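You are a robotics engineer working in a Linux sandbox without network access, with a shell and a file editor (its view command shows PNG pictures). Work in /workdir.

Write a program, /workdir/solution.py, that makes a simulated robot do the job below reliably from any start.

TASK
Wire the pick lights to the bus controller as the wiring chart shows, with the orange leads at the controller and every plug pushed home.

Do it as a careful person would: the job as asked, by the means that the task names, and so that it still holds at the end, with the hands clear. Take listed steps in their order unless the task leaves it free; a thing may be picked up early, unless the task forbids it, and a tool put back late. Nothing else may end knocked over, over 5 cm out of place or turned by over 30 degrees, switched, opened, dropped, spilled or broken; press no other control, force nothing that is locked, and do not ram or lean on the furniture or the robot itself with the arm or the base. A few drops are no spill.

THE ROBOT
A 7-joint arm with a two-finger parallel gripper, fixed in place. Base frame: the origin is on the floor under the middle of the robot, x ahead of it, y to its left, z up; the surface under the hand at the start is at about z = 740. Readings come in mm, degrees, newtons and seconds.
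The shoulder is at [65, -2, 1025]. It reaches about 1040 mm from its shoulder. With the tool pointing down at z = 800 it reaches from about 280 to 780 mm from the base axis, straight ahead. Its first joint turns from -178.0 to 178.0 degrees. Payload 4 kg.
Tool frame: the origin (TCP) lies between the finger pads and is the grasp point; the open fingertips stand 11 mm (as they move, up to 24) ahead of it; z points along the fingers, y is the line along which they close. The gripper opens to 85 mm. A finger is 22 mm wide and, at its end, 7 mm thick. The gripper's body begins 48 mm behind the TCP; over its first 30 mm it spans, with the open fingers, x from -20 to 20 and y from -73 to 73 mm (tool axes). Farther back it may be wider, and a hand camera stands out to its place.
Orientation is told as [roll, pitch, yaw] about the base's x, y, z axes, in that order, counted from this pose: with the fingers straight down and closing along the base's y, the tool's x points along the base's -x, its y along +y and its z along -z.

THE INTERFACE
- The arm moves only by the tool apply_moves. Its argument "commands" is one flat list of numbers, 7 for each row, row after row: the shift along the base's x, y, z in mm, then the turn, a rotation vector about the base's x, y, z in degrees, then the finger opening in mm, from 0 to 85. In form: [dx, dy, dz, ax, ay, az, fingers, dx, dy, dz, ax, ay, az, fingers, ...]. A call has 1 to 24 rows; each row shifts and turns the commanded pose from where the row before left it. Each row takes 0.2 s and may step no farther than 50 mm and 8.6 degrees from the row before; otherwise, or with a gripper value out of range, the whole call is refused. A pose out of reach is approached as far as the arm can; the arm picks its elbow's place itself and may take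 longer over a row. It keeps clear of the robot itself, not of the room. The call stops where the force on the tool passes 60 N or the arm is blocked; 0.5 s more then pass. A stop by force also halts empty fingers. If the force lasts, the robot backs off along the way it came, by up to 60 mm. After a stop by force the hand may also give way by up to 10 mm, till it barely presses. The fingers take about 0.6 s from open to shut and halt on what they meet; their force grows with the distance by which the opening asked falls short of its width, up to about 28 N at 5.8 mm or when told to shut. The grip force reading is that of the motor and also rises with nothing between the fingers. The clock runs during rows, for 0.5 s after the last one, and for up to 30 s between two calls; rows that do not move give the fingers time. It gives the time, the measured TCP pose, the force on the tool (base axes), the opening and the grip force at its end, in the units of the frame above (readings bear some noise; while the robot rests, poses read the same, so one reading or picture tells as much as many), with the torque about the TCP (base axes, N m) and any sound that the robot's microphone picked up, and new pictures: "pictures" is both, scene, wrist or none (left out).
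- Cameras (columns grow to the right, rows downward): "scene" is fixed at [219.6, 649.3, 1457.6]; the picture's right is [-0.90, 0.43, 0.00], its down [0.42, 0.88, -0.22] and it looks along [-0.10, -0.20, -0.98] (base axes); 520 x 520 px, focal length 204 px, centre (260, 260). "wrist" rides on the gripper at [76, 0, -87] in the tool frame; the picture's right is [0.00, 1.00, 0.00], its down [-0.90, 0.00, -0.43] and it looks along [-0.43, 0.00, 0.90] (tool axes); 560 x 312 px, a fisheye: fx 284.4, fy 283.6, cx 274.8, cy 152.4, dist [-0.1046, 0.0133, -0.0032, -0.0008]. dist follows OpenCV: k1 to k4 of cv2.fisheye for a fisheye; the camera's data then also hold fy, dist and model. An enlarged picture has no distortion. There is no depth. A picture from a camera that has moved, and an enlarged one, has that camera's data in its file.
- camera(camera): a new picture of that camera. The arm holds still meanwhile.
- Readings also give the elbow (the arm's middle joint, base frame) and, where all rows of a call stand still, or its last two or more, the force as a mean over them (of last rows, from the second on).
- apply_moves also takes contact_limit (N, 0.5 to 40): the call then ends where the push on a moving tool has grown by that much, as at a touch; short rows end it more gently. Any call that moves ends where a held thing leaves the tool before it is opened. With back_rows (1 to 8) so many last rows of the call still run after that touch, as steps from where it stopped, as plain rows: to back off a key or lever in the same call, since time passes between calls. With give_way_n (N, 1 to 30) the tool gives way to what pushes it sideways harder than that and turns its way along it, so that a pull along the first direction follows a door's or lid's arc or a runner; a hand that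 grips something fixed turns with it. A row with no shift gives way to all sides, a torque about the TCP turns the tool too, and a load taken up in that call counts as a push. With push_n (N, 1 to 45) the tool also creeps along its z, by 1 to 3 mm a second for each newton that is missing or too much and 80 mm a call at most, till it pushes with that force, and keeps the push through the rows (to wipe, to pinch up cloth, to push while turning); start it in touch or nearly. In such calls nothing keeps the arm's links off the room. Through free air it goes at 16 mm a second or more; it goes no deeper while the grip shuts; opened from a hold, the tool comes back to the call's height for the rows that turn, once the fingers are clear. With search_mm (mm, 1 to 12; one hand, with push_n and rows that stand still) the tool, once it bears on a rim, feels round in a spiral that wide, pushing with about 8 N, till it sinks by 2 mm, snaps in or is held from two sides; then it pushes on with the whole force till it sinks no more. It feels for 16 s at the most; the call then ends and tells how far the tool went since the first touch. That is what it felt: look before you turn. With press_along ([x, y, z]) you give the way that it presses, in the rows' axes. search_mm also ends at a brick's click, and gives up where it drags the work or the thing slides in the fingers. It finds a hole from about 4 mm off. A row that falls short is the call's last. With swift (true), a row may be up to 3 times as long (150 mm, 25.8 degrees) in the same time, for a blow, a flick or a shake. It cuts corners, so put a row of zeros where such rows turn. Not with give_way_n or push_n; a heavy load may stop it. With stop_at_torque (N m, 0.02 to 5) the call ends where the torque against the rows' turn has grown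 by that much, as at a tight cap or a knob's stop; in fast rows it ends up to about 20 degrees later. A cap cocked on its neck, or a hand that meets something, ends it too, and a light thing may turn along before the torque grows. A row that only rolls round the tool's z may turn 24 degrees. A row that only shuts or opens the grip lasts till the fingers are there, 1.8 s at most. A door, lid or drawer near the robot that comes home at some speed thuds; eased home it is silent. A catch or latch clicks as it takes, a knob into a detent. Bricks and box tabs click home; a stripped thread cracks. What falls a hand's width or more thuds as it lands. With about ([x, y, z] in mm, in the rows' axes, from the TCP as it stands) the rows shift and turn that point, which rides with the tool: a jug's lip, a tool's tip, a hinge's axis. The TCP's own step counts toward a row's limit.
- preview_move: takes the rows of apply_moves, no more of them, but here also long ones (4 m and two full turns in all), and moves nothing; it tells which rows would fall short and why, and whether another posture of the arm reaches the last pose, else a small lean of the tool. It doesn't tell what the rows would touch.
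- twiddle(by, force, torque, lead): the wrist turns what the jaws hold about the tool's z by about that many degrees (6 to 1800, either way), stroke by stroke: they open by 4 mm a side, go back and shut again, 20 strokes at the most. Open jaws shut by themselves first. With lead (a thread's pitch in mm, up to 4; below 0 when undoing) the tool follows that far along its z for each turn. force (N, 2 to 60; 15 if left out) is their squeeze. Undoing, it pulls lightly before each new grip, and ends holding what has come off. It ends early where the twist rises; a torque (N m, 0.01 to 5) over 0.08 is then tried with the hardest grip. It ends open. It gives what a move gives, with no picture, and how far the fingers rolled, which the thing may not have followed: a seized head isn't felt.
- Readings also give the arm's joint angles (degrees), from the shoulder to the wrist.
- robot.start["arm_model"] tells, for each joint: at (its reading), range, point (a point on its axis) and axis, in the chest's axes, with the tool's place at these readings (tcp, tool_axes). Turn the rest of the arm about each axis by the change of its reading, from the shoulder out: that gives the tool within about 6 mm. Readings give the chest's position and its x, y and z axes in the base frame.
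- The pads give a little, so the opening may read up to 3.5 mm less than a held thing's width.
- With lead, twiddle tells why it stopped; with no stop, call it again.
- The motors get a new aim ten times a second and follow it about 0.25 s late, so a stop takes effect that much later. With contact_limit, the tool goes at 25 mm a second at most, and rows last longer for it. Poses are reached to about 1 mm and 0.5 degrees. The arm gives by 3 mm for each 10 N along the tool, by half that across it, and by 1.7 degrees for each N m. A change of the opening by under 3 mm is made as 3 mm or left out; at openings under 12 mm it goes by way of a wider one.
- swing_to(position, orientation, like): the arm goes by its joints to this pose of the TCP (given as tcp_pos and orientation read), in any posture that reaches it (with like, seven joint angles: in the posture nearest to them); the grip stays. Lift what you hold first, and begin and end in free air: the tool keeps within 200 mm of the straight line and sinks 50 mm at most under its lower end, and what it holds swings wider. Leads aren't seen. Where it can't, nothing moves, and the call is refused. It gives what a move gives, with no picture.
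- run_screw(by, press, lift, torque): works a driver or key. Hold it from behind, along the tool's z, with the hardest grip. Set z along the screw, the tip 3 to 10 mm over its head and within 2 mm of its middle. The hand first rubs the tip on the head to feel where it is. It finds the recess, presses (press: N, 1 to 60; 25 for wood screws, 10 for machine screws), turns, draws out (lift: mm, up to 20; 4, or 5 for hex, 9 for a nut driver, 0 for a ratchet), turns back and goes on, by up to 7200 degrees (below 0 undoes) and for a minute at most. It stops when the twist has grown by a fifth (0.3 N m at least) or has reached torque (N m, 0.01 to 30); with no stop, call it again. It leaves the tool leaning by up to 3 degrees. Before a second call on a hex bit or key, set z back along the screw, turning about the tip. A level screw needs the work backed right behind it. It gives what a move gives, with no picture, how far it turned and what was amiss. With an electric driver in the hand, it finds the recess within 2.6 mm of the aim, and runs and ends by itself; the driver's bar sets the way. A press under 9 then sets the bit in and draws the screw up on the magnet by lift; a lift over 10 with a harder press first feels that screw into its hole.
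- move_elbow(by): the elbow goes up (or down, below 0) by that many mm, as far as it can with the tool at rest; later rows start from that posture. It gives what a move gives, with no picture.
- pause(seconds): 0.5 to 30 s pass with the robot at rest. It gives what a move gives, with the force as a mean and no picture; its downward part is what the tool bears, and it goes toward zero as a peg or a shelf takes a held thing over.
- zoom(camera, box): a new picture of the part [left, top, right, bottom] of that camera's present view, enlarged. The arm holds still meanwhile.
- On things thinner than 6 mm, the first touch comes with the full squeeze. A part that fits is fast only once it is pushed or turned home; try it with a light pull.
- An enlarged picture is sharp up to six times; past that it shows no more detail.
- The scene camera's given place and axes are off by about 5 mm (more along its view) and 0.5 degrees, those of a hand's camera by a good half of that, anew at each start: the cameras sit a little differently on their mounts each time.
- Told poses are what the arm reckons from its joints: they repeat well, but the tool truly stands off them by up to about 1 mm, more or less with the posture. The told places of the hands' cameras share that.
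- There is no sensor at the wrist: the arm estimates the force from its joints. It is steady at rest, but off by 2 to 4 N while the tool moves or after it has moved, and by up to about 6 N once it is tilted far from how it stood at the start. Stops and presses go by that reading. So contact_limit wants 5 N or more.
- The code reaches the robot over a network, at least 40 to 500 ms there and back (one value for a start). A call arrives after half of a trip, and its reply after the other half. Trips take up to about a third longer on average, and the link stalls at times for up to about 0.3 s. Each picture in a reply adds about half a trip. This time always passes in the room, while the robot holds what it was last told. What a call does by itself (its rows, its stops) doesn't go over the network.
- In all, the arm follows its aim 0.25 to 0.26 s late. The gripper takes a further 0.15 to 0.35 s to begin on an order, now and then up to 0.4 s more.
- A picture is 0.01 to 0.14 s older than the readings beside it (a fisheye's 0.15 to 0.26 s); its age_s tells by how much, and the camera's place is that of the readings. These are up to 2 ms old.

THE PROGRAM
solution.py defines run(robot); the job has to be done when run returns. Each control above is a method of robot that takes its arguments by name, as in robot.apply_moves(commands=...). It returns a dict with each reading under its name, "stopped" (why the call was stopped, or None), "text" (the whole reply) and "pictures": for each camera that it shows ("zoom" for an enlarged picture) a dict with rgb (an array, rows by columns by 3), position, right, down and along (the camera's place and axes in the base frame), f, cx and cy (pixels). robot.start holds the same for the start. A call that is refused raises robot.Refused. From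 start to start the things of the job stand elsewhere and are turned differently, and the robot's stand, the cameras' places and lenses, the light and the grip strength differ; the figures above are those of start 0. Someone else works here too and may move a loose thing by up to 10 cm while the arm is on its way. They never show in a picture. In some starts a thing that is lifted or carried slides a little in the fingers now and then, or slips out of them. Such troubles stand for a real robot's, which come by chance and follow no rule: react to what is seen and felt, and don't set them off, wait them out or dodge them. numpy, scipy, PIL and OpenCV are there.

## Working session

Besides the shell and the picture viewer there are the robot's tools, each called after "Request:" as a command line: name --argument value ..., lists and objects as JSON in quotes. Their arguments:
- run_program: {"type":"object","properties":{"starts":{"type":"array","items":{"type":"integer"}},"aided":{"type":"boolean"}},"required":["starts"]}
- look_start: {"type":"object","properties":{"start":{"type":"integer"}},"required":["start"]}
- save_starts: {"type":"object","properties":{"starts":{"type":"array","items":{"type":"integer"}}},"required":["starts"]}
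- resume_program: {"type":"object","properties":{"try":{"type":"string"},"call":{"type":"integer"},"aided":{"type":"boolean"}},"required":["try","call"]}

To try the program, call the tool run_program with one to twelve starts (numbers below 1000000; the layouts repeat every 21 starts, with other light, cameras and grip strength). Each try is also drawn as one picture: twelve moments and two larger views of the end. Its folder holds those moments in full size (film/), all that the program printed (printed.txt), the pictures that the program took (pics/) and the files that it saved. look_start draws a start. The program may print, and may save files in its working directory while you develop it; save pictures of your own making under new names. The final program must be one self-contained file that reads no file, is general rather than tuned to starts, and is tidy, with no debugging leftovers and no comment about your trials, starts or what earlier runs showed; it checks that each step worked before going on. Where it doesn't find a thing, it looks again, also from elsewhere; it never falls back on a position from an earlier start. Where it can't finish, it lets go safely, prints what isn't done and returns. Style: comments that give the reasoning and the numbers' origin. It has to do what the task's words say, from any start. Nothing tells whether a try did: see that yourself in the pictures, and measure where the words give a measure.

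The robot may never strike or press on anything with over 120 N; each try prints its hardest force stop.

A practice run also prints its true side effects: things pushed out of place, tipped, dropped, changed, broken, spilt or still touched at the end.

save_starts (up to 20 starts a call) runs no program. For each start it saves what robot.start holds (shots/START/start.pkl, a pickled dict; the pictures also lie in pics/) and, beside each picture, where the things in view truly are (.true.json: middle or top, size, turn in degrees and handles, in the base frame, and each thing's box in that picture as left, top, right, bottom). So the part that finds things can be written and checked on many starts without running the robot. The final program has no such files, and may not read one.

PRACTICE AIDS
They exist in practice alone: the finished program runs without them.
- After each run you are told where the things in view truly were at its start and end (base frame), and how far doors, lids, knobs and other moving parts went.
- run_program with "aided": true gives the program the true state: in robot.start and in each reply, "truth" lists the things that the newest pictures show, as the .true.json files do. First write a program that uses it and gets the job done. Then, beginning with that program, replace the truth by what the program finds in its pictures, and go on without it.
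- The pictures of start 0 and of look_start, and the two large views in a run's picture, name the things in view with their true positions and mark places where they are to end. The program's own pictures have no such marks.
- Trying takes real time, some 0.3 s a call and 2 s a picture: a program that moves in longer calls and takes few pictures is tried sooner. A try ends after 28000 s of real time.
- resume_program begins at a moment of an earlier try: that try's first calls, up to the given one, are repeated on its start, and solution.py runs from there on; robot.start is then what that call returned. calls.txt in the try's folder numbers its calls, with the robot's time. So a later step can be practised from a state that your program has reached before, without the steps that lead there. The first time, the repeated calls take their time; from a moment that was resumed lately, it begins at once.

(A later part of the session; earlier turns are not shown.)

```bash
cd /workdir && cat src/90_job.py
```

```text
# ---------------------------------------------------------------- the job

HOME_GAP = 1.0           # pictures tell how far a plug stands out to about half of this
FIRM_PUSH = 20.0         # twice the friction of a latched plug
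GIVE = 0.55              # mm by which the arm yields to each newton of a level push


class Job:
    def __init__(self, arm, rail, links):
        self.arm, self.rail, self.links = arm, rail, links
        self.colours = {socket: colour for *ends, colour in links for socket in ends}
        self.other_end = {ends[k]: ends[1 - k] for *ends, _ in links for k in (0, 1)}
        self.seated = {}        # socket: colour of the plug in it
        self.doubtful = set()   # sockets that need a look
        self.standing_out = {}  # socket: whether its plug was last seen short of home
        self.pushed = []        # sockets whose plug was pushed from behind, once for each time
        self.loose = []         # the plugs on the bench, as last seen
        self.pairs = []         # the plugs that share a cable, as last seen
        self.failures = []      # places where a plug could not be taken
        self.dragged = []       # where leads were gripped and dragged since a plug was last taken
        self.held = None        # the plug between the fingers, in the tool's axes

    # -- looking

    def open_sockets(self, colour):
        return [s for s in range(12) if self.colours[s] == colour and s not in self.seated]

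    def others(self, plug):
        seated = [seated_plug(self.rail, *entry) for entry in self.seated.items()]
        return seated + [p for p in self.loose if np.linalg.norm((p.centre - plug.centre)[:2]) > 12]

    def survey(self, attempt):
        """Finds the loose plugs from up to three places above the bench, which differ from
        attempt to attempt. Gives the pictures."""
        arm, rail = self.arm, self.rail
        ahead, aside = ((-150, 0), (-90, 135), (-220, -135), (-60, -70), (-240, 70))[attempt % 5]
        stations = np.array([270.0, 0.0, -270.0]) + aside
        known = [rail.place(plug.centre)[1] for plug in self.loose]
        wanted = {min(stations, key=lambda s: abs(s - left)) for left in known}
        if attempt:
            wanted = set(stations)
        side = np.sign(rail.place(arm.position)[1])
        tops, found = [], {colour: [] for colour in LEAD_COLOURS}
        for left in sorted(stations, key=lambda s: (s not in wanted, -side * s)):
            view = arm.look_down(rail.point(ahead, left, 0), rail.yaw, 380, 280)
            tops.append(TopView(view, rail, self.seated))
            for colour in LEAD_COLOURS:
                for plug, sureness in find_plugs(tops[-1], colour):
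                    steep = unit(view.origin - plug.centre)[2]
                    if rail.place(plug.centre)[0] > -BENCH_DEPTH - 60:
                        found[colour] = distinct(found[colour] + [(plug, sureness * steep ** 2)])
            wanted.discard(left)
            if not wanted and all(sum(sureness > 0.5 for _, sureness in found[c])
                                  >= len(self.open_sockets(c)) for c in LEAD_COLOURS):
                break
        self.loose = [plug for colour in LEAD_COLOURS
                      for plug, _ in found[colour][:len(self.open_sockets(colour))]]
        return tops

    def next_step(self, tops):
        """The plug to take next and its socket. A lead with one end in is finished first."""
        rail, leads, mates, pairs = self.rail, [], [], []
        for colour in LEAD_COLOURS:
            loose = [plug for plug in self.loose if plug.colour == colour]
            if not loose:
                continue
            waiting = [s for s in self.open_sockets(colour) if self.other_end[s] in self.seated]
            ends = [seated_plug(rail, self.other_end[s], colour) for s in waiting] + loose
            ranked = rank_pairings(tops, ends, len(waiting + self.open_sockets(colour)), self.pairs)
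            for i, j in next(way for _, way in ranked if all(j >= len(waiting) for _, j in way)):
                if j < len(ends):
                    pairs.append((ends[i], ends[j]))
                if i < len(waiting) and j < len(ends):
                    mates.append((ends[j], waiting[i]))
                elif len(waiting) <= i < len(ends):     # an unseen end comes out when it is pulled
                    leads.append((ends[i], ends[j if j < len(ends) else i]))
        self.pairs = pairs
        if mates:
            return min(mates, key=lambda mate: self.failed_at(mate[0]))
        if not leads:
            raise Mishap("no loose plug is in sight")

        def awkward(plug):
            view = max((top.view for top in tops), key=lambda v: unit(v.origin - plug.centre)[2])
            return (is_covered(view, plug)
                    or choose_lean(self.arm.chain, rail, plug, self.others(plug)) is None)

        links = [link for link in self.links if self.seated.keys().isdisjoint(link[:2])]
        return plan_order(rail, leads, links, awkward, self.failed_at)

    def failed_at(self, plug):
        return sum(np.linalg.norm((plug.centre - place)[:2]) < 10 for place in self.failures)

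    def find_again(self, plug):
        """A close picture from above, and the plug as it shows there."""
        view = self.arm.look_down(plug.centre, self.rail.yaw, 250, 150)
        top = TopView(view, self.rail, self.seated)
        for found, _ in find_plugs(top, plug.colour):
            if np.linalg.norm(found.centre - plug.centre) < 15:
                return top, found
        body = plane_grid(plug.centre, *plug.axes.T[:2], range(-12, 13, 4), range(-6, 7, 3))
        if (view.sample(view.tint(plug.colour), body) > 0.2).mean() < 0.5:
            raise Mishap("the plug is no longer where it was seen")
        return top, plug

    def look_round(self, plug, mate):
        """The plug's surroundings, from three pictures that take in its whole lead."""
        rail = self.rail
        ends = [end.points([-90, 0, 0]) for end in (plug, mate or plug)]
        ahead, left, _ = rail.place(np.mean(ends, 0))
        middle = rail.point(np.clip(ahead, -170, -100), left, 0)
        side = 125 * np.sign(rail.place(self.arm.position)[1] - left + 0.1)
        views = [self.arm.look_down(middle, rail.yaw, 350, 240, back, aside)
                 for back, aside in ((0, 0), (180, side), (180, -side))]
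        return Surroundings(views, rail, middle, plug, mate, self.others(plug))

    def gaps(self, pair):
        """For the four sockets of a pair of modules: how far each plug stands out from home, or
        None where there is none. Unless all are plainly seen, a second picture is taken."""
        arm, rail, middle = self.arm, self.rail, module_left(2 * pair + 0.5)
        best = {socket: (0.0, None) for socket in range(4 * pair, 4 * pair + 4)}
        for back, aside, lean in ((110, 0, 8), (160, -50 * np.sign(middle + 1), 22)):
            eye = rail.point(-back, middle + aside, 250)
            arm.travel(*arm.camera_pose(eye, facing(rail.yaw, lean)))
            view = arm.zoom(rail.box([-50, 0], [middle - 95, middle + 95], [SOCKET_HEIGHT]))
            for socket, fit in fit_seated(view, rail, {s: self.colours[s] for s in best}).items():
                best[socket] = max(best[socket], fit, key=lambda fit: fit[0])
            if min(share for share, _ in best.values()) > 0.7:
                break
        return {socket: gap for socket, (_, gap) in best.items()}

    def inspect(self):
        """Looks at the doubtful sockets, and pushes home any plug that stands out. Even a latched
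        plug creeps out by a few mm, and silently, if a finger brushes its cable."""
        pair = min(self.doubtful) // 4
        gaps = self.gaps(pair)
        self.doubtful -= gaps.keys()
        for socket, gap in gaps.items():
            self.seated.pop(socket, None)
            if gap is not None:
                self.seated[socket] = self.colours[socket]
                self.standing_out[socket] = gap > HOME_GAP
        for socket in gaps.keys() & self.seated.keys():
            if self.standing_out[socket] and self.pushed.count(socket) < 4:
                self.pushed.append(socket)
                self.doubtful.add(socket)
                self.push_from_behind(socket, gaps[socket])

    # -- moves

    def approach(self, position, tool, opening=PICK_OPENING):
        """Comes to the hovering place before a grasp pose, from above."""
        hover = position - HOVER * tool[:, 2]
        above = np.r_[hover[:2], max(hover[2], self.rail.bench + 150)]
        self.arm.opening = opening
        self.arm.travel(above, tool)
        self.arm.path((hover, tool))
        if self.arm.off(hover, tool) > 6:
            raise Mishap("the arm did not reach the place")

    def lower_and_grip(self, position, tool):
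        arm = self.arm
        arm.path((position - 45 * tool[:, 2], tool), position - 24 * tool[:, 2], step=25)
        arm.path((position, tool), step=5, contact_limit=9)
        if arm.off(position) > 4:
            raise Mishap("the fingers came down on something")
        arm.grip(0)

    def let_go(self):
        """Opens the fingers, no wider than is needed, and draws them back along themselves."""
        arm = self.arm
        self.held = None
        if arm.opening == 0:
            arm.grip(PICK_OPENING if arm.width > 8 else CABLE_OPENING)
        rise = self.rail.bench + 135 - arm.position[2]
        if rise > 0:
            arm.path(arm.position + rise * arm.tool[:, 2] / arm.tool[2, 2], step=20)

    def shift_lead(self, around, plug, anchor):
        """Drags a plug out into the open. Tells whether there was a way to do that."""
        arm = self.arm
        plan = plan_shift(arm.chain, around, plug, self.others(plug), anchor, self.dragged)
        if plan is None:
            return False
        start, end, opening = plan
        self.dragged.append(start[0] + FINGERTIP * start[1][:, 2])
        self.approach(*start, opening)
        self.lower_and_grip(*start)
        # A seated plug comes out at about 12 N: the drag is slow and ends at half of that.
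        if arm.width > 1:
            arm.path(start[0] + 5 * UP, (end[0] + 2 * UP, end[1]), end, step=3.5, contact_limit=6.5)
        self.let_go()
        return True

    def pick(self, top, plug, lean, along):
        """Takes a plug from the bench by its flanks, so far ahead of its middle. Without along,
        its surroundings have not been looked into, and it must lie free. Tells whether
        something may lie over its front."""
        arm, rail = self.arm, self.rail
        self.approach(*grasp_pose(plug.centre, plug.yaw, lean, rail.bench + 2))
        view = arm.zoom(plug.points(SIGNS * [50, 50, 0]))
        seen, share = locate(view, plug, top.view.origin)
        moved = np.linalg.norm((seen.centre - plug.centre)[:2])
        if share < 0.5 or (along is not None and moved > 12):
            raise Mishap("the plug is no longer where it was seen")
        if along is None and is_covered(view, seen):
            raise Mishap("a cable lies over the plug")
        floor = rail.bench + (2.0 if strays(view, seen, -20, 16, 25) < 10 else OVER_CABLE)
        self.lower_and_grip(*grasp_pose(seen.points([along or 0, 0, 0]), seen.yaw, lean,
                                        max(floor, seen.centre[2] - 6)))
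        if abs(arm.width - 2 * BODY[1]) > 1.5:
            raise Mishap(f"the fingers shut to {arm.width:.1f} mm, which is not a plug's width")
        # The flat pads centre the plug and square it; only its pitch stays as it was.
        forward = unit(arm.tool.T @ seen.axes[:, 0] * [1, 0, 1])
        self.held = Plug(seen.colour, (seen.centre - arm.position) @ arm.tool * [1, 0, 1],
                         np.c_[forward, [0, 1, 0], np.cross(forward, [0, 1, 0])])
        return strays(view, seen, 8, 45, 11) > 10

    def in_hand(self):
        arm, held = self.arm, self.held
        return Plug(held.colour, arm.position + arm.tool @ held.centre, arm.tool @ held.axes)

    def pose_for(self, centre, axes=None):
        """The tool pose that puts the held plug there, with these axes or square to the face."""
        tool = (turned(self.rail.yaw * UP) if axes is None else axes) @ self.held.axes.T
        return centre - tool @ self.held.centre, tool

    def check_hold(self):
        if abs(self.arm.width - 2 * BODY[1]) > 3:
            self.held = None
            raise Mishap("the plug slipped out of the fingers")

    def measure_hold(self):
        """Finds the held plug in a picture. Between the pads it can only slide and pitch."""
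        arm, guess = self.arm, self.in_hand()
        view = arm.zoom(guess.points(SIGNS * [38, 22, 10]))
        view.allow_for_glare(guess.colour)
        slips = itertools.product((0, -7, 7), [0], (0, -6), [0], (0, 15, -15), [0])
        plug, share = best_fit(view, map(guess.moved, np.array(list(slips))), (4, 1, 3, 1, 10, 1))
        if share < 0.55:
            raise Mishap("the plug was not seen between the fingers")
        self.held = Plug(plug.colour, (plug.centre - arm.position) @ arm.tool,
                         arm.tool.T @ plug.axes)

    def carry(self, socket, tip_covered):
        """Brings the held plug in front of a socket, with its tip 12 mm from the face. If
        something lies over its tip, it is first drawn back from under that."""
        arm, rail, plug = self.arm, self.rail, self.in_hand()
        drawn = plug.centre + 4 * UP - (26 if tip_covered else 4) * heading(plug.yaw)
        ahead, left, _ = rail.place(drawn)
        lifted = rail.point(min(ahead, -60), left, CARRY_HEIGHT)
        arm.path(self.pose_for(drawn, plug.axes), self.pose_for(lifted, plug.axes), step=15)
        self.check_hold()
        arm.travel(*self.pose_for(rail.point(-65, socket_left(socket), CARRY_HEIGHT)), step=20)
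        self.check_hold()
        before = rail.socket(socket) - (TIP[0] + 12) * rail.ahead
        arm.path(self.pose_for(before + 25 * UP), self.pose_for(before), step=12)
        self.check_hold()

    def press(self, travel):
        """Goes so far toward the face, and on by steps till the latch has snapped and the push
        is firm, or nothing gives. The arm is then relaxed, or it would spring forward once it
        lets go. Tells whether the latch snapped."""
        arm, ahead = self.arm, self.rail.ahead
        arm.heard("snap")
        aim, latched = arm.position @ ahead, False
        for push in (travel + 11 * GIVE, 4, 4, 4):
            count = int(push / 3.5) + 1
            arm.rows([arm.row(push / count * ahead)] * count + [arm.row()])
            aim += push
            latched |= arm.heard("snap")
            firm = latched and -arm.force @ ahead > FIRM_PUSH
            if firm or arm.reply["stopped"] or (self.held is not None and not self.entered()):
                break
        arm.rows([arm.row(-np.clip(aim - arm.position @ ahead - 1, 0, 20) * ahead), arm.row()])
        return latched

    def entered(self):
        """Whether the held plug's tip is deep enough in a socket to stay there."""
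        return self.rail.place(self.in_hand().points([TIP[0], 0, 0]))[0] > 4

    def insert(self, socket):
        """Pushes the held plug into the socket in front of it. Tells whether it latched. A plug
        that meets the rim may slide in the fingers, so only a picture tells where it is then."""
        arm, rail = self.arm, self.rail
        home = seated_plug(rail, socket, self.held.colour)
        for higher in (0.3, 0.3, 1.3, -0.7):
            self.measure_hold()
            at_latch = self.pose_for(home.centre - 5 * rail.ahead)
            if arm.chain.slack(*at_latch) < 8 or not has_room(rail, at_latch, []):
                raise Mishap("the plug has slid too far in the fingers")
            arm.path(self.pose_for(home.centre - 16 * rail.ahead + higher * UP), step=8)
            self.check_hold()
            if self.press(16):
                return True
            self.measure_hold()
            if self.entered():
                return False
            arm.path(arm.position - 12 * rail.ahead, step=8)
            self.check_hold()
        raise Mishap("the plug did not enter the socket")

    def push_from_behind(self, socket, gap):
        """Where friction is too weak to latch a plug: with the fingers shut on the boot, their
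        edges bear on the back of the body."""
        arm, rail = self.arm, self.rail
        boot = rail.socket(socket) - (gap + 2 * BODY[0] + FINGER_HALF_WIDTH + 2) * rail.ahead
        poses = [grasp_pose(boot, rail.yaw, lean, boot[2] - 8) for lean in (5, 12, 20, 30)]
        pose = next((pose for pose in poses if arm.chain.slack(*pose) > 30), poses[-1])
        self.approach(*pose)
        self.lower_and_grip(*pose)
        self.press(gap + 2)
        self.let_go()

    def set_down(self, place):
        """Lays a held plug on the bench again, so that it does not fall."""
        arm, rail = self.arm, self.rail
        ahead, left, _ = rail.place(place)
        spot, _ = self.pose_for(rail.point(min(ahead, -70), left, BODY[2] + 3), self.in_hand().axes)
        clear = arm.position - 15 * rail.ahead
        arm.path(clear, clear - 10 * rail.ahead + 30 * UP, spot + (CARRY_HEIGHT - 10) * UP, step=20)
        arm.path(spot, step=5, contact_limit=8)

    def plug_in(self, plug, socket):
        """One try at a plug: it goes into its socket, or is dragged to where it can be taken.
        After three drags, or where none is possible, it is taken as it lies."""
        mate = next((pair[1 - pair.index(plug)] for pair in self.pairs if plug in pair), None)
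        top, plug = self.find_again(plug)
        lean, along = choose_lean(self.arm.chain, self.rail, plug, self.others(plug), socket), None
        if lean is None or is_covered(top.view, plug) or self.failed_at(plug):
            around = self.look_round(plug, mate)
            room, along = max(
                (min(around.room(plug.points([x, 0, 0]), plug.yaw, PICK_OPENING, True), 4), x)
                for x in (0, -7))
            blocked = (room < 1 or self.failed_at(plug) > 1) and len(self.dragged) % 4 < 3
            anchored = mate is not None and self.other_end[socket] in self.seated
            anchor = mate.points([BOOT[1][0], 0, 0]) if anchored else None
            if (lean is None or blocked) and self.shift_lead(around, plug, anchor):
                return
        if lean is None:
            raise Mishap("there is no room to take the plug")
        self.dragged = []
        self.carry(socket, self.pick(top, plug, lean, along))
        self.doubtful.add(socket)
        if self.insert(socket):
            self.doubtful.discard(socket)
        self.seated[socket] = plug.colour
        self.let_go()

    def wire(self):
        """Plugs in lead by lead, with a fresh look at the bench before each plug, and ends with
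        a look at all sockets. It gives up after five times as many turns as there are plugs."""
        attempt, checked = 0, False
        for turn in range(80):
            plug, ending = None, len(self.seated) == 12 or turn >= 60
            try:
                if not self.arm.is_flipped():
                    self.stand_clear()
                    self.arm.flip_wrist()
                if self.arm.heard("pop") or (ending and not checked):   # a pop: a plug came out
                    self.doubtful.update(self.seated)
                checked = ending
                if self.doubtful:
                    self.inspect()
                    continue
                if checked:
                    return
                tops = self.survey(attempt)
                attempt = 0 if len(self.loose) + len(self.seated) == 12 else attempt + 1
                if attempt % 5 == 2:                # a missing plug may be in its socket
                    self.doubtful.update(range(12))
                if attempt == 0 or attempt > 2:
                    plug, socket = self.next_step(tops)
                    self.plug_in(plug, socket)
            except (Mishap, self.arm.robot.Refused):
                if plug is not None:
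                    self.failures.append(plug.centre)
                if self.held is not None:
                    self.set_down(plug.centre)
                self.let_go()

    def stand_clear(self):
        self.let_go()
        self.arm.travel(self.rail.point(-170, 0, 280), facing(self.rail.yaw, 10))


def run(robot):
    arm = Arm(robot)
    first_view = View(arm.lens, gain=arm.gain)
    try:
        arm.flip_wrist()
        rail = measure_rail(arm, find_rail(arm, first_view))
        job = Job(arm, rail, read_chart(arm, rail))
    except Trouble as trouble:
        print(f"Nothing is wired: {trouble}.")
        return
    job.wire()
    job.stand_clear()
    faults = [f"{socket_name(s)} has no plug" for s in range(12) if s not in job.seated]
    faults += [f"{socket_name(s)} may not be home" for s in job.seated
               if job.standing_out.get(s, True)]
    print(f"Not finished: {'; '.join(faults)}." if faults
          else "All six leads are in as the chart shows, and every plug is home.")
```

```bash
cd /workdir && cat src/70_survey.py src/72_space.py src/80_hand.py
```

```text
# ---------------------------------------------------------------- the leads on the bench

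# The leads, measured in pictures.
CABLE_LENGTH = 355.0     # from boot to boot
CABLE_RADIUS = 2.25
COILED_GAP = 66.0        # an untouched lead lies in a U, its plugs side by side so far apart

TRACE_STEP = 6.0         # cables are followed in steps of this length
UNSEEN_INK = 0.6         # a cable may go on outside the pictures, though less likely


def seated_plug(rail, socket, colour):
    return Plug.lying(colour, rail.socket(socket) - BODY[0] * rail.ahead, rail.yaw)


def fit_seated(view, rail, colours):
    """The plugs that a picture shows in these sockets, as socket: (share of its outlines, how
    far it stands out). The camera's pose puts all of them off alike, by up to 2 mm, so among
    three or more the second deepest is taken to be home; among fewer, 1 mm is allowed for it."""
    fits = {}
    for socket, colour in colours.items():
        home = seated_plug(rail, socket, colour)
        plug, share = best_fit(view, (home.moved(np.r_[-out, np.zeros(5)]) for out in (1, 8)),
                               (5, 1.5, 0.3, 0.5, 1, 4), (5.0, 3.0, 2.0))
        ahead, aside, _ = (plug.centre - home.centre) @ home.axes
        if share > 0.5 and ahead < 4 and abs(aside) < 4:
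            fits[socket] = share, -ahead
    zero = sorted(gap for _, gap in fits.values())[1] if len(fits) > 2 else 1.0
    return {socket: (share, gap - zero) for socket, (share, gap) in fits.items()}


class TopView:
    """A picture from above, drawn onto the level of the lying plugs at 1 pixel to the mm.
    The modules and the plugs that are in them are blanked out."""

    SIZE = 720

    def __init__(self, view, rail, seated):
        self.view, self.rail = view, rail
        self.axes = np.array([-rail.left, -rail.ahead])
        self.middle = view.on_plane(np.array(view.rgb.shape[1::-1]) / 2, rail.point(0, 0, BODY[2]))
        self.corner = self.middle - self.SIZE / 2 * self.axes.sum(0)
        grid = plane_grid(self.corner, *self.axes, np.arange(self.SIZE), np.arange(self.SIZE))
        uv = view.pixels(grid).astype(np.float32)
        self.seen = cv2.remap(np.ones(view.rgb.shape[:2], np.float32), uv, None, cv2.INTER_NEAREST)
        self.tints = {colour: cv2.remap(view.tint(colour), uv, None, cv2.INTER_LINEAR)
                      for colour in (*LEAD_COLOURS, "black")}
        for tint in self.tints.values():
            self.paint(tint, rail.box([0, 150], [-297, 297], [0, 100]), 0)
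            for socket, colour in seated.items():
                self.paint(tint, seated_plug(rail, socket, colour).points(SIGNS * (BODY + 1.5)), 0)

    def cells(self, points):
        """Where points in space appear in this drawing, as (column, row)."""
        eye = self.view.origin
        rays = np.asarray(points) - eye
        return (eye + rays * (self.corner[2] - eye[2]) / rays[..., 2:] - self.corner) @ self.axes.T

    def point(self, cell):
        return self.corner + np.asarray(cell) @ self.axes

    def paint(self, image, corners, value):
        cv2.fillConvexPoly(image, cv2.convexHull(np.int32(np.rint(self.cells(corners)))), value)

    def cable_ink(self, colour):
        """How likely a cable of this colour is in each cell of the one level."""
        ink = np.minimum(cv2.GaussianBlur(self.tints[colour], (0, 0), 1.2) / 0.8, 1)
        return np.where(self.seen > 0, ink, UNSEEN_INK)[None]


def lookup(image, cells):
    """The image's values at (column, row) or (column, row, level) places; 0 outside it."""
    index = np.moveaxis(np.rint(cells).astype(int), -1, 0)[::-1]
    within = np.all([(i >= 0) & (i < size) for i, size in zip(index, image.shape)], 0)
    return image[tuple(index * within)] * within


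def find_plugs(top, colour):
    """The loose plugs of a colour, as (plug, sureness). A plug is a thick patch of the colour,
    with a black boot at one end and a bare tip at the other; cables may hide parts of it."""
    tint = np.minimum(2.5 * top.tints[colour], 1)           # glare leaves flat tops pale
    ink = np.minimum(2.5 * sum(top.tints[c] for c in LEAD_COLOURS), 1)
    ink = cv2.morphologyEx(ink, cv2.MORPH_CLOSE, np.ones((3, 3)))   # the two colours blend to grey
    boot = np.maximum(np.minimum(1.5 * top.tints["black"], 1), 0.3 * ink)
    depth = cv2.distanceTransform(np.uint8(ink > 0.5), cv2.DIST_L2, 3)
    near = cv2.blur(tint, (15, 15))
    seeds = 2.0 * np.argwhere(((depth >= 5) & (near > 0.35))[::2, ::2])[:, ::-1]
    if not len(seeds):
        return []
    yaws = np.arange(0, 360, 10.0)
    frames = np.array([[top.axes @ heading(yaw), top.axes @ heading(yaw + 90)] for yaw in yaws])

    def cover(image, xs, ys):
        local = np.array(list(itertools.product(xs, ys)), float)
        return lookup(image, seeds[:, None, None] + local @ frames).mean(-1)

    body = cover(0.25 * tint + 0.75 * ink, range(-14, 15, 4), (-7, -3, 3, 7))
    score = (3 * body - 2) * (0.5 + 0.4 * cover(boot, (-20, -22, -24, -26), (-2, 0, 2))
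                              + 0.1 * cover(tint, (-32, -36, -40), (0,))
                              - 0.2 * cover(tint, (22, 26), (-4, 0, 4))
                              - 0.1 * cover(tint, (-22, -26), (-9, 9)))
    score[cover(tint, range(-12, 13, 6), (-6, 0, 6)) < 0.55] = 0
    found = []
    while score.max() > 0.3:
        seed, turn = np.unravel_index(score.argmax(), score.shape)
        guess = Plug.lying(colour, top.point(seeds[seed]), yaws[turn])
        plug, share = fit_plug(top.view, guess, (5, 5, 0.5, 3, 3, 12), (4.0, 2.5, 1.5))
        found.append((plug, score.max() * share))
        local = (top.point(seeds) - guess.centre) @ guess.axes
        score[(np.abs(local[:, 0]) < 24) & (np.abs(local[:, 1]) < 15)] = 0
    return distinct(found)


def distinct(found):
    """The sightings by falling sureness, without those that lie where a surer one does."""
    kept = []
    for plug, sureness in sorted(found, key=lambda item: -item[1]):
        offsets = [np.abs((plug.centre - other.centre) @ other.axes) for other, _ in kept]
        if sureness > 0.2 and not any(d[0] < 26 and d[1] < 14 for d in offsets):
            kept.append((plug, sureness))
    return kept


def cable_exit(drawing, plug):
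    """The cell (column, row, level) where the cable leaves the boot, and its direction there."""
    start, further = drawing.cells(plug.points([[BOOT[1][0], 0, 0], [BOOT[1][0] - 10, 0, 0]]))
    return np.r_[start, 0][:3], np.arctan2(*(further - start)[1::-1])


def follow_cable(drawing, plug, limit):
    """Follows the colour from a plug's boot by a beam search that prefers gentle bends, and so
    goes straight on at crossings. After each step it yields the length so far and the likely
    paths (in cells) with their last directions and their costs, the best first."""
    ink = drawing.cable_ink(plug.colour)
    turns, climbs = np.array(list(itertools.product(
        np.radians(np.arange(-30, 31, 5)), (0, -0.5, 0.5, -1, 1) if len(ink) > 1 else (0,)))).T
    start, way = cable_exit(drawing, plug)
    paths, way, cost = start[None, None], np.array([way]), np.zeros(1)
    for length in np.arange(TRACE_STEP, limit, TRACE_STEP):
        cost = (cost[:, None] + 3 * turns ** 2 + 0.3 * climbs ** 2).ravel()
        way = (way[:, None] + turns).ravel()
        stride = np.c_[TRACE_STEP * np.c_[np.cos(way), np.sin(way)], np.tile(climbs, len(paths))]
        at = np.repeat(paths[:, -1], len(turns), 0) + stride
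        cost += 2 - lookup(ink, at) - lookup(ink, at - stride / 2)
        order = np.argsort(cost)[:230 * len(turns)]
        keys = np.rint(np.c_[at[order] / 2.5, way[order] % (2 * np.pi) / 0.2]) @ [1e7, 1e4, 1e2, 1]
        keep = order[np.sort(np.unique(keys, return_index=True)[1])[:350 + 10 * len(turns)]]
        paths = np.concatenate([paths[keep // len(turns)], at[keep, None]], 1)
        way, cost = way[keep], cost[keep]
        yield length, paths, way, cost


def trace(drawing, plug, ends):
    """For each of these other plugs: how badly a cable of the known length fits between the
    two, and its likeliest way."""
    goals, outward = map(np.array, zip(*(cable_exit(drawing, end) for end in ends)))
    best = [(np.inf, None)] * len(ends)
    for length, paths, way, cost in follow_cable(drawing, plug, CABLE_LENGTH + 50):
        if length > CABLE_LENGTH - 90:
            gap = np.linalg.norm(paths[:, -1:] - goals, axis=-1)
            total = (cost[:, None] + (gap / 5) ** 2 + 4 * (1 + np.cos(way[:, None] - outward))
                     + ((length - CABLE_LENGTH) / 20) ** 2)
            for end, path in enumerate(total.argmin(0)):
                if total[path, end] < best[end][0]:
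                    best[end] = total[path, end], paths[path]
    return best


def trace_costs(top, ends):
    """For each two of these plugs, how badly a cable fits between them in this picture."""
    shown = np.array([lookup(top.seen, cable_exit(top, end)[0][:2]) > 0 for end in ends])
    costs = np.full((len(ends), len(ends)), np.inf)
    for first in np.flatnonzero(shown) if shown.sum() > 1 else ():
        costs[first] = [cost for cost, _ in trace(top, ends[first], ends)]
    costs[:, ~shown] = np.inf
    return np.minimum(costs, costs.T)


def pairings(items):
    """All ways to split the items into twos."""
    if not items:
        yield []
    for k in range(1, len(items)):
        for rest in pairings(items[1:k] + items[k + 1:]):
            yield [(items[0], items[k])] + rest


def rank_pairings(tops, ends, count, earlier):
    """The ways in which count plugs, of which these were found, may share cables: as (cost,
    pairs of indices), the likeliest first. Beside the traced cable it counts if two plugs still
    lie in their U, or where an earlier pair lay."""
    costs, found = np.zeros((count, count)), len(ends)
    costs[:found, found:] = 15.0
    costs[:found, :found] = np.minimum(np.min([trace_costs(top, ends) for top in tops], 0), 30.0)
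    for (i, a), (j, b) in itertools.combinations(enumerate(ends), 2):
        along, across, _ = (b.centre - a.centre) @ a.axes
        odd = np.array([along / 10, (abs(across) - COILED_GAP) / 6, wrap(a.yaw - b.yaw) / 12])
        moved = min((np.linalg.norm([a.centre - p.centre, b.centre - q.centre])
                     for pair in earlier for p, q in (pair, pair[::-1])), default=np.inf)
        costs[i, j] -= 10 * np.exp(-odd @ odd / 2) + 10 * np.exp(-moved / 25)
    return sorted((sum(costs[pair] for pair in way), way) for way in pairings(list(range(count))))


def strays(view, plug, rear, front, side):
    """How many square mm of other leads show round a plug, in a patch of its own level."""
    grid = plane_grid(plug.centre, heading(plug.yaw), heading(plug.yaw + 90),
                      np.arange(rear, front + 1.0), np.arange(-side, side + 1.0))
    ink = np.max([view.sample(view.tint(colour), grid) for colour in LEAD_COLOURS], 0) > 0.45
    margin = 2 * view.focal[0] / np.linalg.norm(plug.centre - view.origin)
    return int((~inside(plug.outline(view, "body")[1], view.pixels(grid[ink]), margin)).sum())


def is_covered(view, plug):
    """Whether a cable runs where it would end up between the fingers. It would wrap round a
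    finger there, and could pull its own plug out when the hand leaves."""
    return strays(view, plug, -23, 19, 17) > 10


class Surroundings:
    """A loose plug's cable and the other leads round it, in space. Pictures from three sides
    are drawn onto one level after another, at 1 cell to the mm: only at its true height does a
    cable come to lie at the same place in all of them."""

    SIZE, LEVELS, LEVEL_PITCH = 560, 14, 3.0

    def __init__(self, views, rail, middle, plug, mate, others):
        self.views, self.rail = views, rail
        self.axes = np.array([-rail.left, -rail.ahead, self.LEVEL_PITCH * UP])
        self.corner = np.r_[middle[:2], rail.bench + CABLE_RADIUS]
        self.corner -= self.SIZE / 2 * self.axes[:2].sum(0)
        inks = [np.maximum(*(view.tint(colour) for colour in LEAD_COLOURS)) for view in views]
        self.seen = self.draw([np.zeros_like(ink) for ink in inks]).min(0) < 0.5

        cost, path = (np.inf, None) if mate is None else trace(self, plug, [mate])[0]
        if cost > 45:           # without its other end, only the first stretch is sure
            path = list(follow_cable(self, plug, 80))[-1][1][0]
        self.cable = self.point(path)

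        foreign = [ink * (1 - self.own_outline(view, plug)) for view, ink in zip(views, inks)]
        solid = (self.draw(inks).min(0) > 0.45) & ((self.draw(foreign) > 0.45).sum(0) > 1)
        solid &= self.seen
        # A cable on the bench seems to reach up to 9 mm, which is below the fourth level.
        self.clearance = {}
        for raised, lowest in ((False, 0), (True, 3)):
            taken = np.uint8(solid[lowest:].any(0))
            taken = cv2.morphologyEx(taken, cv2.MORPH_OPEN, np.ones((2, 2)))
            for other in others:
                corners = self.cells(other.points(SIGNS * [TIP[0], *BODY[1:]]))[:, :2]
                cv2.fillConvexPoly(taken, cv2.convexHull(np.int32(np.rint(corners))), 1)
            self.clearance[raised] = cv2.distanceTransform(1 - taken, cv2.DIST_L2, 3)

    def cells(self, points):
        return (np.asarray(points) - self.corner) @ np.linalg.inv(self.axes)

    def point(self, cell):
        return self.corner + np.asarray(cell) @ self.axes

    def draw(self, images):
        """Each view's image on each level; 1 where the view does not reach."""
        square = np.float32([[0, 0], [1, 0], [1, 1], [0, 1]]) * self.SIZE
        drawn = np.zeros((len(images), self.LEVELS, self.SIZE, self.SIZE), np.float32)
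        for k, level in np.ndindex(drawn.shape[:2]):
            pixels = self.views[k].pixels(self.point(np.c_[square, np.full(4, level)]))
            drawn[k, level] = cv2.warpPerspective(
                images[k], cv2.getPerspectiveTransform(np.float32(pixels), square),
                (self.SIZE, self.SIZE), borderValue=1)
        return drawn

    def cable_ink(self, colour):
        """How likely a cable of this colour is in each cell. Other leads may hide it."""
        inks = [np.max([view.tint(c) * (1 if c == colour else UNSEEN_INK) for c in LEAD_COLOURS], 0)
                for view in self.views]
        ink = self.draw([cv2.GaussianBlur(ink, (0, 0), 1.2) / 0.85 for ink in inks]).min(0)
        return np.where(self.seen, np.minimum(ink, 1), UNSEEN_INK)

    def own_outline(self, view, plug):
        """A picture that is 1 on the plug and its cable, and for 2.5 mm round them."""
        scale = view.focal[0] / np.linalg.norm(plug.centre - view.origin)
        own = np.zeros(view.rgb.shape[:2], np.uint8)
        body = np.int32(np.rint(plug.outline(view, "body")[1]))
        cv2.fillConvexPoly(own, body, 1)
        cv2.polylines(own, [body], True, 1, int(round(5 * scale)))
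        cv2.polylines(own, [np.int32(np.rint(view.pixels(self.cable)))], False, 1,
                      int(round((2 * CABLE_RADIUS + 5) * scale)))
        return own

    def room(self, point, yaw, opening, raised=False):
        """How far other leads stay from fingers that stand round a point, and from the space
        between them. With raised, cables that lie flat on the bench do not count."""
        half = opening / 2 + FINGER_THICKNESS
        footprint = plane_grid(point, heading(yaw), heading(yaw + 90),
                               np.linspace(-FINGER_HALF_WIDTH - 4, FINGER_HALF_WIDTH, 9),
                               np.linspace(-half, half, 13))
        return lookup(self.clearance[raised], self.cells(footprint)[..., :2]).min()


# ---------------------------------------------------------------- room for the hand

FINGERTIP = 24.0         # how far the nearly shut fingers' ends stand ahead of the TCP
FINGER_HALF_WIDTH = 11.0
FINGER_THICKNESS = 7.0
PICK_OPENING = 28.0      # 4.5 mm of play on either side of a plug
CABLE_OPENING = 15.0     # and as much on either side of a cable
HOVER = 75.0             # the hand looks at a plug from so far back along the fingers
OVER_CABLE = 5.5         # fingers that stop at this height clear a cable lying on the bench
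CARRY_HEIGHT = 70.0      # of a carried plug: over the seated ones, whose tops are at 44


def block(xs, ys, zs, spacing):
    """Points that fill a box and its mirror image in y."""
    ticks = [np.linspace(a, b, int((b - a) / spacing) + 2) for a, b in (xs, ys, zs)]
    points = np.array(list(itertools.product(*ticks)))
    return np.r_[points, points * [1, -1, 1]]


# The hand in the tool's axes: finger ends, finger joints, links, body, wrist and camera.
HAND = np.concatenate([
    block((-11, 11), (PICK_OPENING / 2, PICK_OPENING / 2 + 7), (5, FINGERTIP), 7),
    block((-11, 11), (PICK_OPENING / 2, PICK_OPENING / 2 + 14), (-14, 5), 8),
    block((-20, 20), (PICK_OPENING / 2, PICK_OPENING / 2 + 30), (-48, -14), 15),
    block((-20, 20), (0, 70), (-78, -44), 25),
    block((-45, 45), (0, 45), (-200, -78), 45),
    block((55, 97), (0, 25), (-110, -80), 25)])


def grasp_pose(point, yaw, lean, floor):
    """The tool pose whose fingers stand on either side of a point, with their lowest corner at
    the height floor."""
    tool = facing(yaw, lean)
    ends = np.r_[point[:2], floor + FINGER_HALF_WIDTH * abs(tool[2, 0])]
    return ends - FINGERTIP * tool[:, 2], tool


def has_room(rail, pose, plugs):
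    """Whether the hand can come to a pose along its fingers without touching the modules (100
    high), their buttons (112), the duct and the chart behind them, or one of these plugs."""
    position, tool = pose
    points = np.concatenate([position + (HAND - [0, 0, back]) @ tool.T for back in (0, 35, HOVER)])
    ahead, left, height = rail.place(points).T
    over_rail = np.abs(left) < 303 + 90 * (ahead > 35)
    if np.any(over_rail & (ahead > -3) & (height < 104 + 18 * (ahead > 10))) or ahead.max() > 130:
        return False
    low, half = points[height < 60], [28, *(BODY[1:] + 1.5)]
    return not any(np.all(np.abs((low - plug.centre) @ plug.axes) < half, 1).any()
                   for plug in plugs if np.linalg.norm(plug.centre - position) < 150)


def choose_lean(chain, rail, plug, others, socket=None):
    """The least lean at which the hand can take a plug, and reach the socket with it, or None.
    It needs 12 degrees to clear the modules; past 36 its camera comes too near the bench."""
    if abs(wrap(plug.yaw - rail.yaw)) > 105:
        return None
    for spare, lean in itertools.product((35, 12), range(12, 37, 4)):
        poses = [grasp_pose(plug.centre, plug.yaw, lean, plug.centre[2] - 6)]
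        if socket is not None:
            seat = seated_plug(rail, socket, plug.colour).centre
            poses.append(grasp_pose(seat, rail.yaw, lean, seat[2] - 6))
        if min(chain.slack(*pose) for pose in poses) > spare and has_room(rail, poses[0], others):
            return lean
    return None


def body_moves(around, plug):
    """Ways to move a plug held by its body, as (grip, its yaw, the opening, where the grip goes,
    its turn, the length of cable left behind it, cost)."""
    square = np.clip(wrap(around.rail.yaw - plug.yaw), -100, 100)
    for along in (0, -12, 12):
        grip = plug.points([along, 0, 0])
        room = around.room(grip, plug.yaw, PICK_OPENING, raised=True)
        for way, far, turn in itertools.product(range(0, 360, 30), (30, 55, 85), (0, square)):
            if room > 1:
                yield (grip, plug.yaw, PICK_OPENING, grip + far * heading(way), turn,
                       CABLE_LENGTH - 15, 2 * max(6 - room, 0) + 0.3 * abs(along))


def cable_moves(around, plug):
    """Like body_moves, for a grip on the cable. The plug then trails behind like a cart, and
    the nearer the grip is to it, the more surely."""
    cable = around.cable[:45]
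    for k in range(2, len(cable) - 1):
        grip, yaw = cable[k], bearing(cable[k - 1] - cable[k + 1])
        room, rod = around.room(grip, yaw, CABLE_OPENING), bearing(plug.centre - grip)
        for aside, far in itertools.product(range(-80, 81, 20), (35, 55, 80, 110)):
            goal = grip - far * heading(rod + aside)
            if room > 1 and (k % 2 == 0 or room < 8):
                yield (grip, yaw, CABLE_OPENING, goal, wrap(bearing(plug.centre - goal) - rod),
                       CABLE_LENGTH - TRACE_STEP * k,
                       2 * max(10 - room, 0) + max(0.5 * k, 2 * k - 45) + 0.05 * abs(aside))


def plan_shift(chain, around, plug, others, anchor, tried):
    """How to bring a plug to where it can be taken: the tool poses at which to grip its lead
    and to let go, and the opening; or None. anchor is where the cable leaves a seated plug, or
    None; tried are the grips that have not helped so far."""
    rail, ranked = around.rail, []
    for grip, yaw, opening, goal, turn, slack, cost in itertools.chain(body_moves(around, plug),
                                                                       cable_moves(around, plug)):
        after = Plug.lying(plug.colour, goal + turned(turn * UP) @ (plug.centre - grip),
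                           plug.yaw + turn)
        ahead, left, _ = rail.place([grip, goal, after.centre]).T
        if ahead[2] < -BENCH_DEPTH + 55 or ahead[0] < -BENCH_DEPTH or abs(left[2]) > 480 \
                or np.linalg.norm(goal[:2]) < 300:
            continue
        # The stiff cable needs about 25 mm more than the straight line.
        if anchor is not None and np.linalg.norm(goal - anchor) > slack - 25:
            continue
        # A seated cable has little to give, so the fingers had better not take one along.
        way = lookup(around.clearance[False], around.cells(np.linspace(grip, goal, 12))[1:, :2])
        cost += (0.06 * np.linalg.norm(goal - grip) + 0.1 * abs(wrap(after.yaw - rail.yaw))
                 + 3 * max(opening / 2 + 4 - way.min(), 0)
                 - 1.5 * min(around.room(after.centre, after.yaw, PICK_OPENING), 22)
                 + 15 * sum(np.linalg.norm((grip - place)[:2]) < 10 for place in tried))
        ranked.append((cost, grip, yaw, opening, goal, turn, after))

    @functools.lru_cache(None)
    def hand_at(x, y, yaw, lean, floor):
        pose = grasp_pose([x, y], yaw, lean, floor)
        return pose if chain.slack(*pose) > 12 and has_room(rail, pose, others) else None

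    best, least = None, np.inf
    for cost, grip, yaw, opening, goal, turn, after in sorted(ranked, key=lambda move: move[0]):
        if cost >= least:
            break
        if abs(wrap(yaw + turn / 2 - rail.yaw)) > 90:
            yaw += 180
        floor = rail.bench + (0.5 if opening == CABLE_OPENING else OVER_CABLE)
        for lean in (0, 12, 24, 32, -12):
            start = hand_at(*grip[:2], yaw, lean, floor)
            end = start and hand_at(*goal[:2], yaw + turn, lean, floor + 3)
            if end:
                cost += 30 * (choose_lean(chain, rail, after, others) is None)  # one drag won't do
                if cost < least:
                    best, least = (start, end, opening), cost
                break
    return best
```

```bash
cd /workdir && cat dev/spy.py dev/t17.py dev/ed.py; cat dev/ev dev/lg; ls runs | tail -30
```

```text
_real_run = run


def run(robot):
    import pickle, time, os, traceback
    out = open('dev.txt', 'w')
    def log(*a): print(*a, file=out, flush=True)
    R = []
    def P(p): 
        r = R[0]; return '(%d,%d,%.0f|%d)' % (*r.place(p.centre), wrap(p.yaw - r.yaw))
    class Spy:
        def __init__(s): s.start = robot.start; s.Refused = robot.Refused; s.n = 0
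        def __getattr__(s, name):
            def call(**k):
                s.n += 1
                try: r = getattr(robot, name)(**k)
                except robot.Refused as e:
                    log('   #%d %s REFUSED %s' % (s.n, name, e)); raise
                if name in ('apply_moves', 'move_elbow', 'swing_to') and R:
                    heard = [l for l in r['text'].split('\n') if 'heard' in l]
                    log('   #%d t%.0f %s' % (s.n, r['time'], name[:5]), '%.1f %.1f %.1f' % tuple(R[0].place(r['tcp_pos'])), 'F %.0f %.0f %.0f' % tuple(np.array(r['force']) @ np.array([R[0].ahead, R[0].left, UP]).T), 'w', r['gripper_width'], r['finger_force'], 'J', ' '.join('%d' % j for j in r['joint angles']), 'STOP ' + r['stopped'] if r['stopped'] else '', *heard)
                elif name == 'zoom':
                    log('   #%d zoom' % s.n); pickle.dump(r['pictures']['zoom'], open('z%03d.pkl' % s.n, 'wb')) if False else None
                return r
            return call
    G = globals()
    def wrap_fn(owner, name, fmt):
        f = owner[name] if isinstance(owner, dict) else getattr(owner, name)
        def g(*a, **k):
            t = time.process_time()
            try: r = f(*a, **k)
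            except (Mishap, Trouble) as e:
                if not hasattr(e, 'said'): e.said = 1; log('MISHAP in', name, e); EV.append(str(e)[:28])
                raise
            s = fmt(r, *a, **k)
            if s is not None: log(name, s, '[%.1fs]' % (time.process_time() - t) if time.process_time() - t > 0.5 else '')
            return r
        if isinstance(owner, dict): owner[name] = g
        else: setattr(owner, name, g)
    EV = []
    def on_rail(r, arm, _):
        R.append(r); pickle.dump((r.origin, r.yaw, arm.gain, arm.fault), open('cal.pkl', 'wb')); return '%s %.1f %s' % (r.origin.round(1), r.yaw, arm.fault.round(1))
    wrap_fn(G, 'measure_rail', on_rail)
    wrap_fn(G, 'find_plugs', lambda r, top, c: '  ' + c + ' ' + ' '.join(P(p) + '%.2f' % s for p, s in r) if r else None)
    wrap_fn(G, 'rank_pairings', lambda r, tops, ends, n, e: '  ' + ' '.join('%s-%s' % tuple(P(ends[k]) if k < len(ends) else '?' for k in p) for p in r[0][1]) + ' margin %.1f' % (r[1][0] - r[0][0] if len(r) > 1 else 99))
    wrap_fn(G, 'locate', lambda r, v, g, e: '  %s %.2f roll %.0f pitch %.0f' % (P(r[0]), r[1], np.degrees(np.arcsin(r[0].axes[2, 1])), np.degrees(np.arcsin(r[0].axes[2, 0]))))
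    wrap_fn(G, 'plan_shift', lambda r, ch, a, p, o, an, t: (EV.append('shift') or '%s ' % P(p) + ('%s -> %s open %d' % (*(R[0].place(x[0] + 24 * x[1][:, 2]).round().astype(int)[:2] for x in r[:2]), r[2]) if r else 'NONE')))
    wrap_fn(Job, 'look_round', lambda r, j, p, m: EV.append('round') or '%s mate %s len %d room %s' % (P(p), P(m) if m else None, 6 * len(r.cable), [round(float(r.room(p.points([x, 0, 0]), p.yaw, 28, True))) for x in (0, -7)]))
    wrap_fn(Job, 'survey', lambda r, j, *a: ((EV.append('missing') or 'MISSING ') if len(j.loose) + len(j.seated) < 12 else '') + ' '.join(map(P, j.loose)))
    wrap_fn(Job, 'next_step', lambda r, j, *a: '==== %s -> %d' % (P(r[0]), r[1]))
    wrap_fn(Job, 'find_again', lambda r, j, p: '%s strays %d' % (P(r[1]), strays(r[0].view, r[1], -23, 19, 17)))
    wrap_fn(Job, 'measure_hold', lambda r, j: '%s pitch %.1f' % (j.held.centre.round(1), np.degrees(np.arcsin(-j.held.axes[2, 0]))))
    wrap_fn(Job, 'gaps', lambda r, j, s: {k: v if v is None else round(float(v), 1) for k, v in r.items()})
    wrap_fn(Job, 'press', lambda r, *a: (None if r or a[0].held is None else EV.append('nosnap')) or r)
    wrap_fn(Job, 'push_from_behind', lambda r, j, s, g: EV.append('push%d' % s) or '%d %.1f' % (s, g))
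    for n in ('pick', 'carry', 'insert', 'plug_in', 'shift_lead', 'wire'):
        wrap_fn(Job, n, lambda r, *a, **k: None)
    if 'dev_hook' in G: G['dev_hook'](log)
    _real_run(Spy())
    EV.extend('pop' for l in open('dev.txt') if 'pop' in l)
    import collections; print(dict(collections.Counter(EV)))
import sys; sys.path.insert(0,'/workdir/dev')
from replay import *
from multiprocessing import Pool
def cases(d):
    """(zooms, seated, list of pairs as logged)"""
    S,_=surveys(d); out=[]; k=-1
    for l in open('/workdir/runs/%s/dev.txt'%d):
        if l.startswith('survey'): k+=1
        elif l.startswith('rank_pairings') and '?' not in l:
            E=[tuple(map(float,m)) for m in re.findall(r'\((-?\d+),(-?\d+),(-?\d+)\|(-?\d+)\)',l)]
            out.append((*S[k],E,float(re.search(r'margin (\S+)',l)[1])))
    return out
def ends_of(rail,tops,E):
    best=None
    for c in LEAD_COLOURS:
        sc=sum(max(lookup(t.tints[c],t.cells(rail.point(a,l,h))) for t in tops) for a,l,h,y in E if h<30)
        if best is None or sc>best[0]: best=sc,c
    return [Plug.lying(best[1],rail.point(a+0.5*np.sign(a),l+0.5*np.sign(l),h),rail.yaw+y) for a,l,h,y in E]
def free_len(top,plug,end):
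    goal,out=cable_exit(top,end); best=(np.inf,0)
    for length,paths,way,cost in follow_cable(top,plug,CABLE_LENGTH+60):
        if length>260:
            gap=np.linalg.norm(paths[:,-1]-goal,axis=-1)
            total=cost+(gap/3)**2+4*(1+np.cos(way-out)); k=total.argmin()
            if total[k]<best[0]: best=total[k],length+(goal-paths[k,-1])[:2]@[np.cos(way[k]),np.sin(way[k])]
    return best
def one(d):
    rail,g,f=cal(d); V=views(d); out=[]
    for z,seated,E,m in cases(d):
        tops=[TopView(V[n],rail,seated) for n in z]; ends=ends_of(rail,tops,E)
        for i in range(0,len(E),2):
            r=min(min(free_len(t,ends[i],ends[i+1]),free_len(t,ends[i+1],ends[i])) for t in tops if all(lookup(t.seen,cable_exit(t,e)[0][:2])>0 for e in ends[i:i+2])) if any(all(lookup(t.seen,cable_exit(t,e)[0][:2])>0 for e in ends[i:i+2]) for t in tops) else (np.inf,0)
            out.append((E[i][2]>30,*r))
    return out
if __name__=='__main__':
    ds=[os.path.basename(p) for p in sorted(glob.glob('/workdir/runs/031_*'))]
    T=np.array(sum(Pool(2).map(one,ds),[])); np.set_printoptions(suppress=True,precision=1,linewidth=200)
    for s in (0,1):
        A=T[(T[:,0]==s)&np.isfinite(T[:,1])]; print(s,len(A),(T[:,0]==s).sum()); print(np.percentile(A[:,1:],[0,1,5,25,50,75,95,99,100],axis=0).T)
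def edit(p,*pairs):
    s=open(p).read()
    for a,b in pairs:
        assert s.count(a)==1,a
        s=s.replace(a,b)
    open(p,'w').write(s)
#!/bin/bash
# ev run pattern [count]: matching log lines with the last zoom's call number
awk -v pat="$2" '/^   #[0-9]+ zoom/{z=$1} $0~pat{print z, substr($0,1,'${W:-150}')}' runs/$1/dev.txt | head -${3:-40}
#!/bin/bash
# lg run [from] [count]: the log without move lines
grep -v -e '^   #' -e ^measure_hold -e '^press True' runs/$1/dev.txt | cut -c1-${W:-200} | tail -n +${2:-1} | head -${3:-60}
023_start25
023_start4
024_start25
025_start25
026_start25
026_start39
026_start40
026_start42
026_start43
026_start44
026_start45
026_start46
026_start47
026_start48
026_start49
026_start50
028_start40
030_start50
031_start51
031_start52
031_start53
031_start54
031_start55
031_start56
031_start57
031_start58
031_start59
031_start60
031_start61
031_start63
```

```bash
cd /workdir && cat dev/replay.py; nproc; for d in runs/031_* runs/026_* runs/021_*; do echo $(basename $d) $(grep rank_pairings $d/dev.txt | grep -o 'margin [0-9.]*' | awk '$2<15{printf "%s ", $2}'); done
```

```text
import sys; sys.path.insert(0,'/workdir/dev')
from mos import *
LINKS=[(1,4,'orange'),(3,0,'orange'),(5,8,'teal'),(7,2,'teal'),(9,10,'teal'),(11,6,'teal')]
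COL={s:c for *e,c in LINKS for s in e}
def surveys(d):
    """(zoom calls, seated) for each survey; (call, seated) for each close look"""
    seated={}; z=[]; out=[]; close=[]; sock=None
    for l in open('/workdir/runs/%s/dev.txt'%d):
        m=re.match(r'   #(\d+) zoom',l)
        if m: z.append(int(m.group(1)))
        elif l.startswith('survey'): out.append((z,dict(seated))); z=[]
        elif l.startswith('next_step'): sock=int(re.search(r'-> (\d+)',l).group(1))
        elif l.startswith('press True'): seated[sock]=COL[sock]
        elif l.startswith(('find_again','MISHAP in find_again')): close.append((z[-1],dict(seated))); z=[]
        elif l.startswith(('measure_rail','locate','measure_hold','gaps','MISHAP')): z=[]
    return out,close
def P(rail,p): return '(%d,%d|%d)'%(*rail.place(p.centre)[:2],wrap(p.yaw-rail.yaw))
if __name__=='__main__':
  for d in sys.argv[1:]:
    rail,g,f=cal(d); V=views(d); S,C=surveys(d); last=None; rep=0
    for z,seated in S:
        rep=rep+1 if seated==last else 0; last=seated
        if rep>2: continue
        found={c:[] for c in LEAD_COLOURS}
        for n in z:
            top=TopView(V[n],rail,seated)
            for c in found:
                found[c]=distinct(found[c]+[(p,s*unit(top.view.origin-p.centre)[2]**2) for p,s in find_plugs(top,c)])
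        for c in found:
            want=sum(COL[s]==c and s not in seated for s in range(12)); F=found[c]
            bad=[P(rail,p)+'%.2f'%s for p,s in F[:want] if s<0.45]; extra=[P(rail,p)+'%.2f'%s for p,s in F[want:]]
            if len(F)<want or bad or extra: print(d[9:],z,c,'want',want,'got',len(F),'weak',*bad,'extra',*extra)
2
031_start51
031_start52
031_start53
031_start54 9.3
031_start55
031_start56
031_start57
031_start58
031_start59 4.0
031_start60 11.3 14.3 4.2 9.1
031_start61
031_start63
026_start25
026_start39 11.0 13.9
026_start40
026_start42
026_start43
026_start44
026_start45
026_start46
026_start47 14.4
026_start48
026_start49
026_start50
021_start21
021_start25
021_start28
021_start29
021_start30
021_start31
021_start32
021_start34
021_start35
021_start36
021_start37
021_start38 4.9
```

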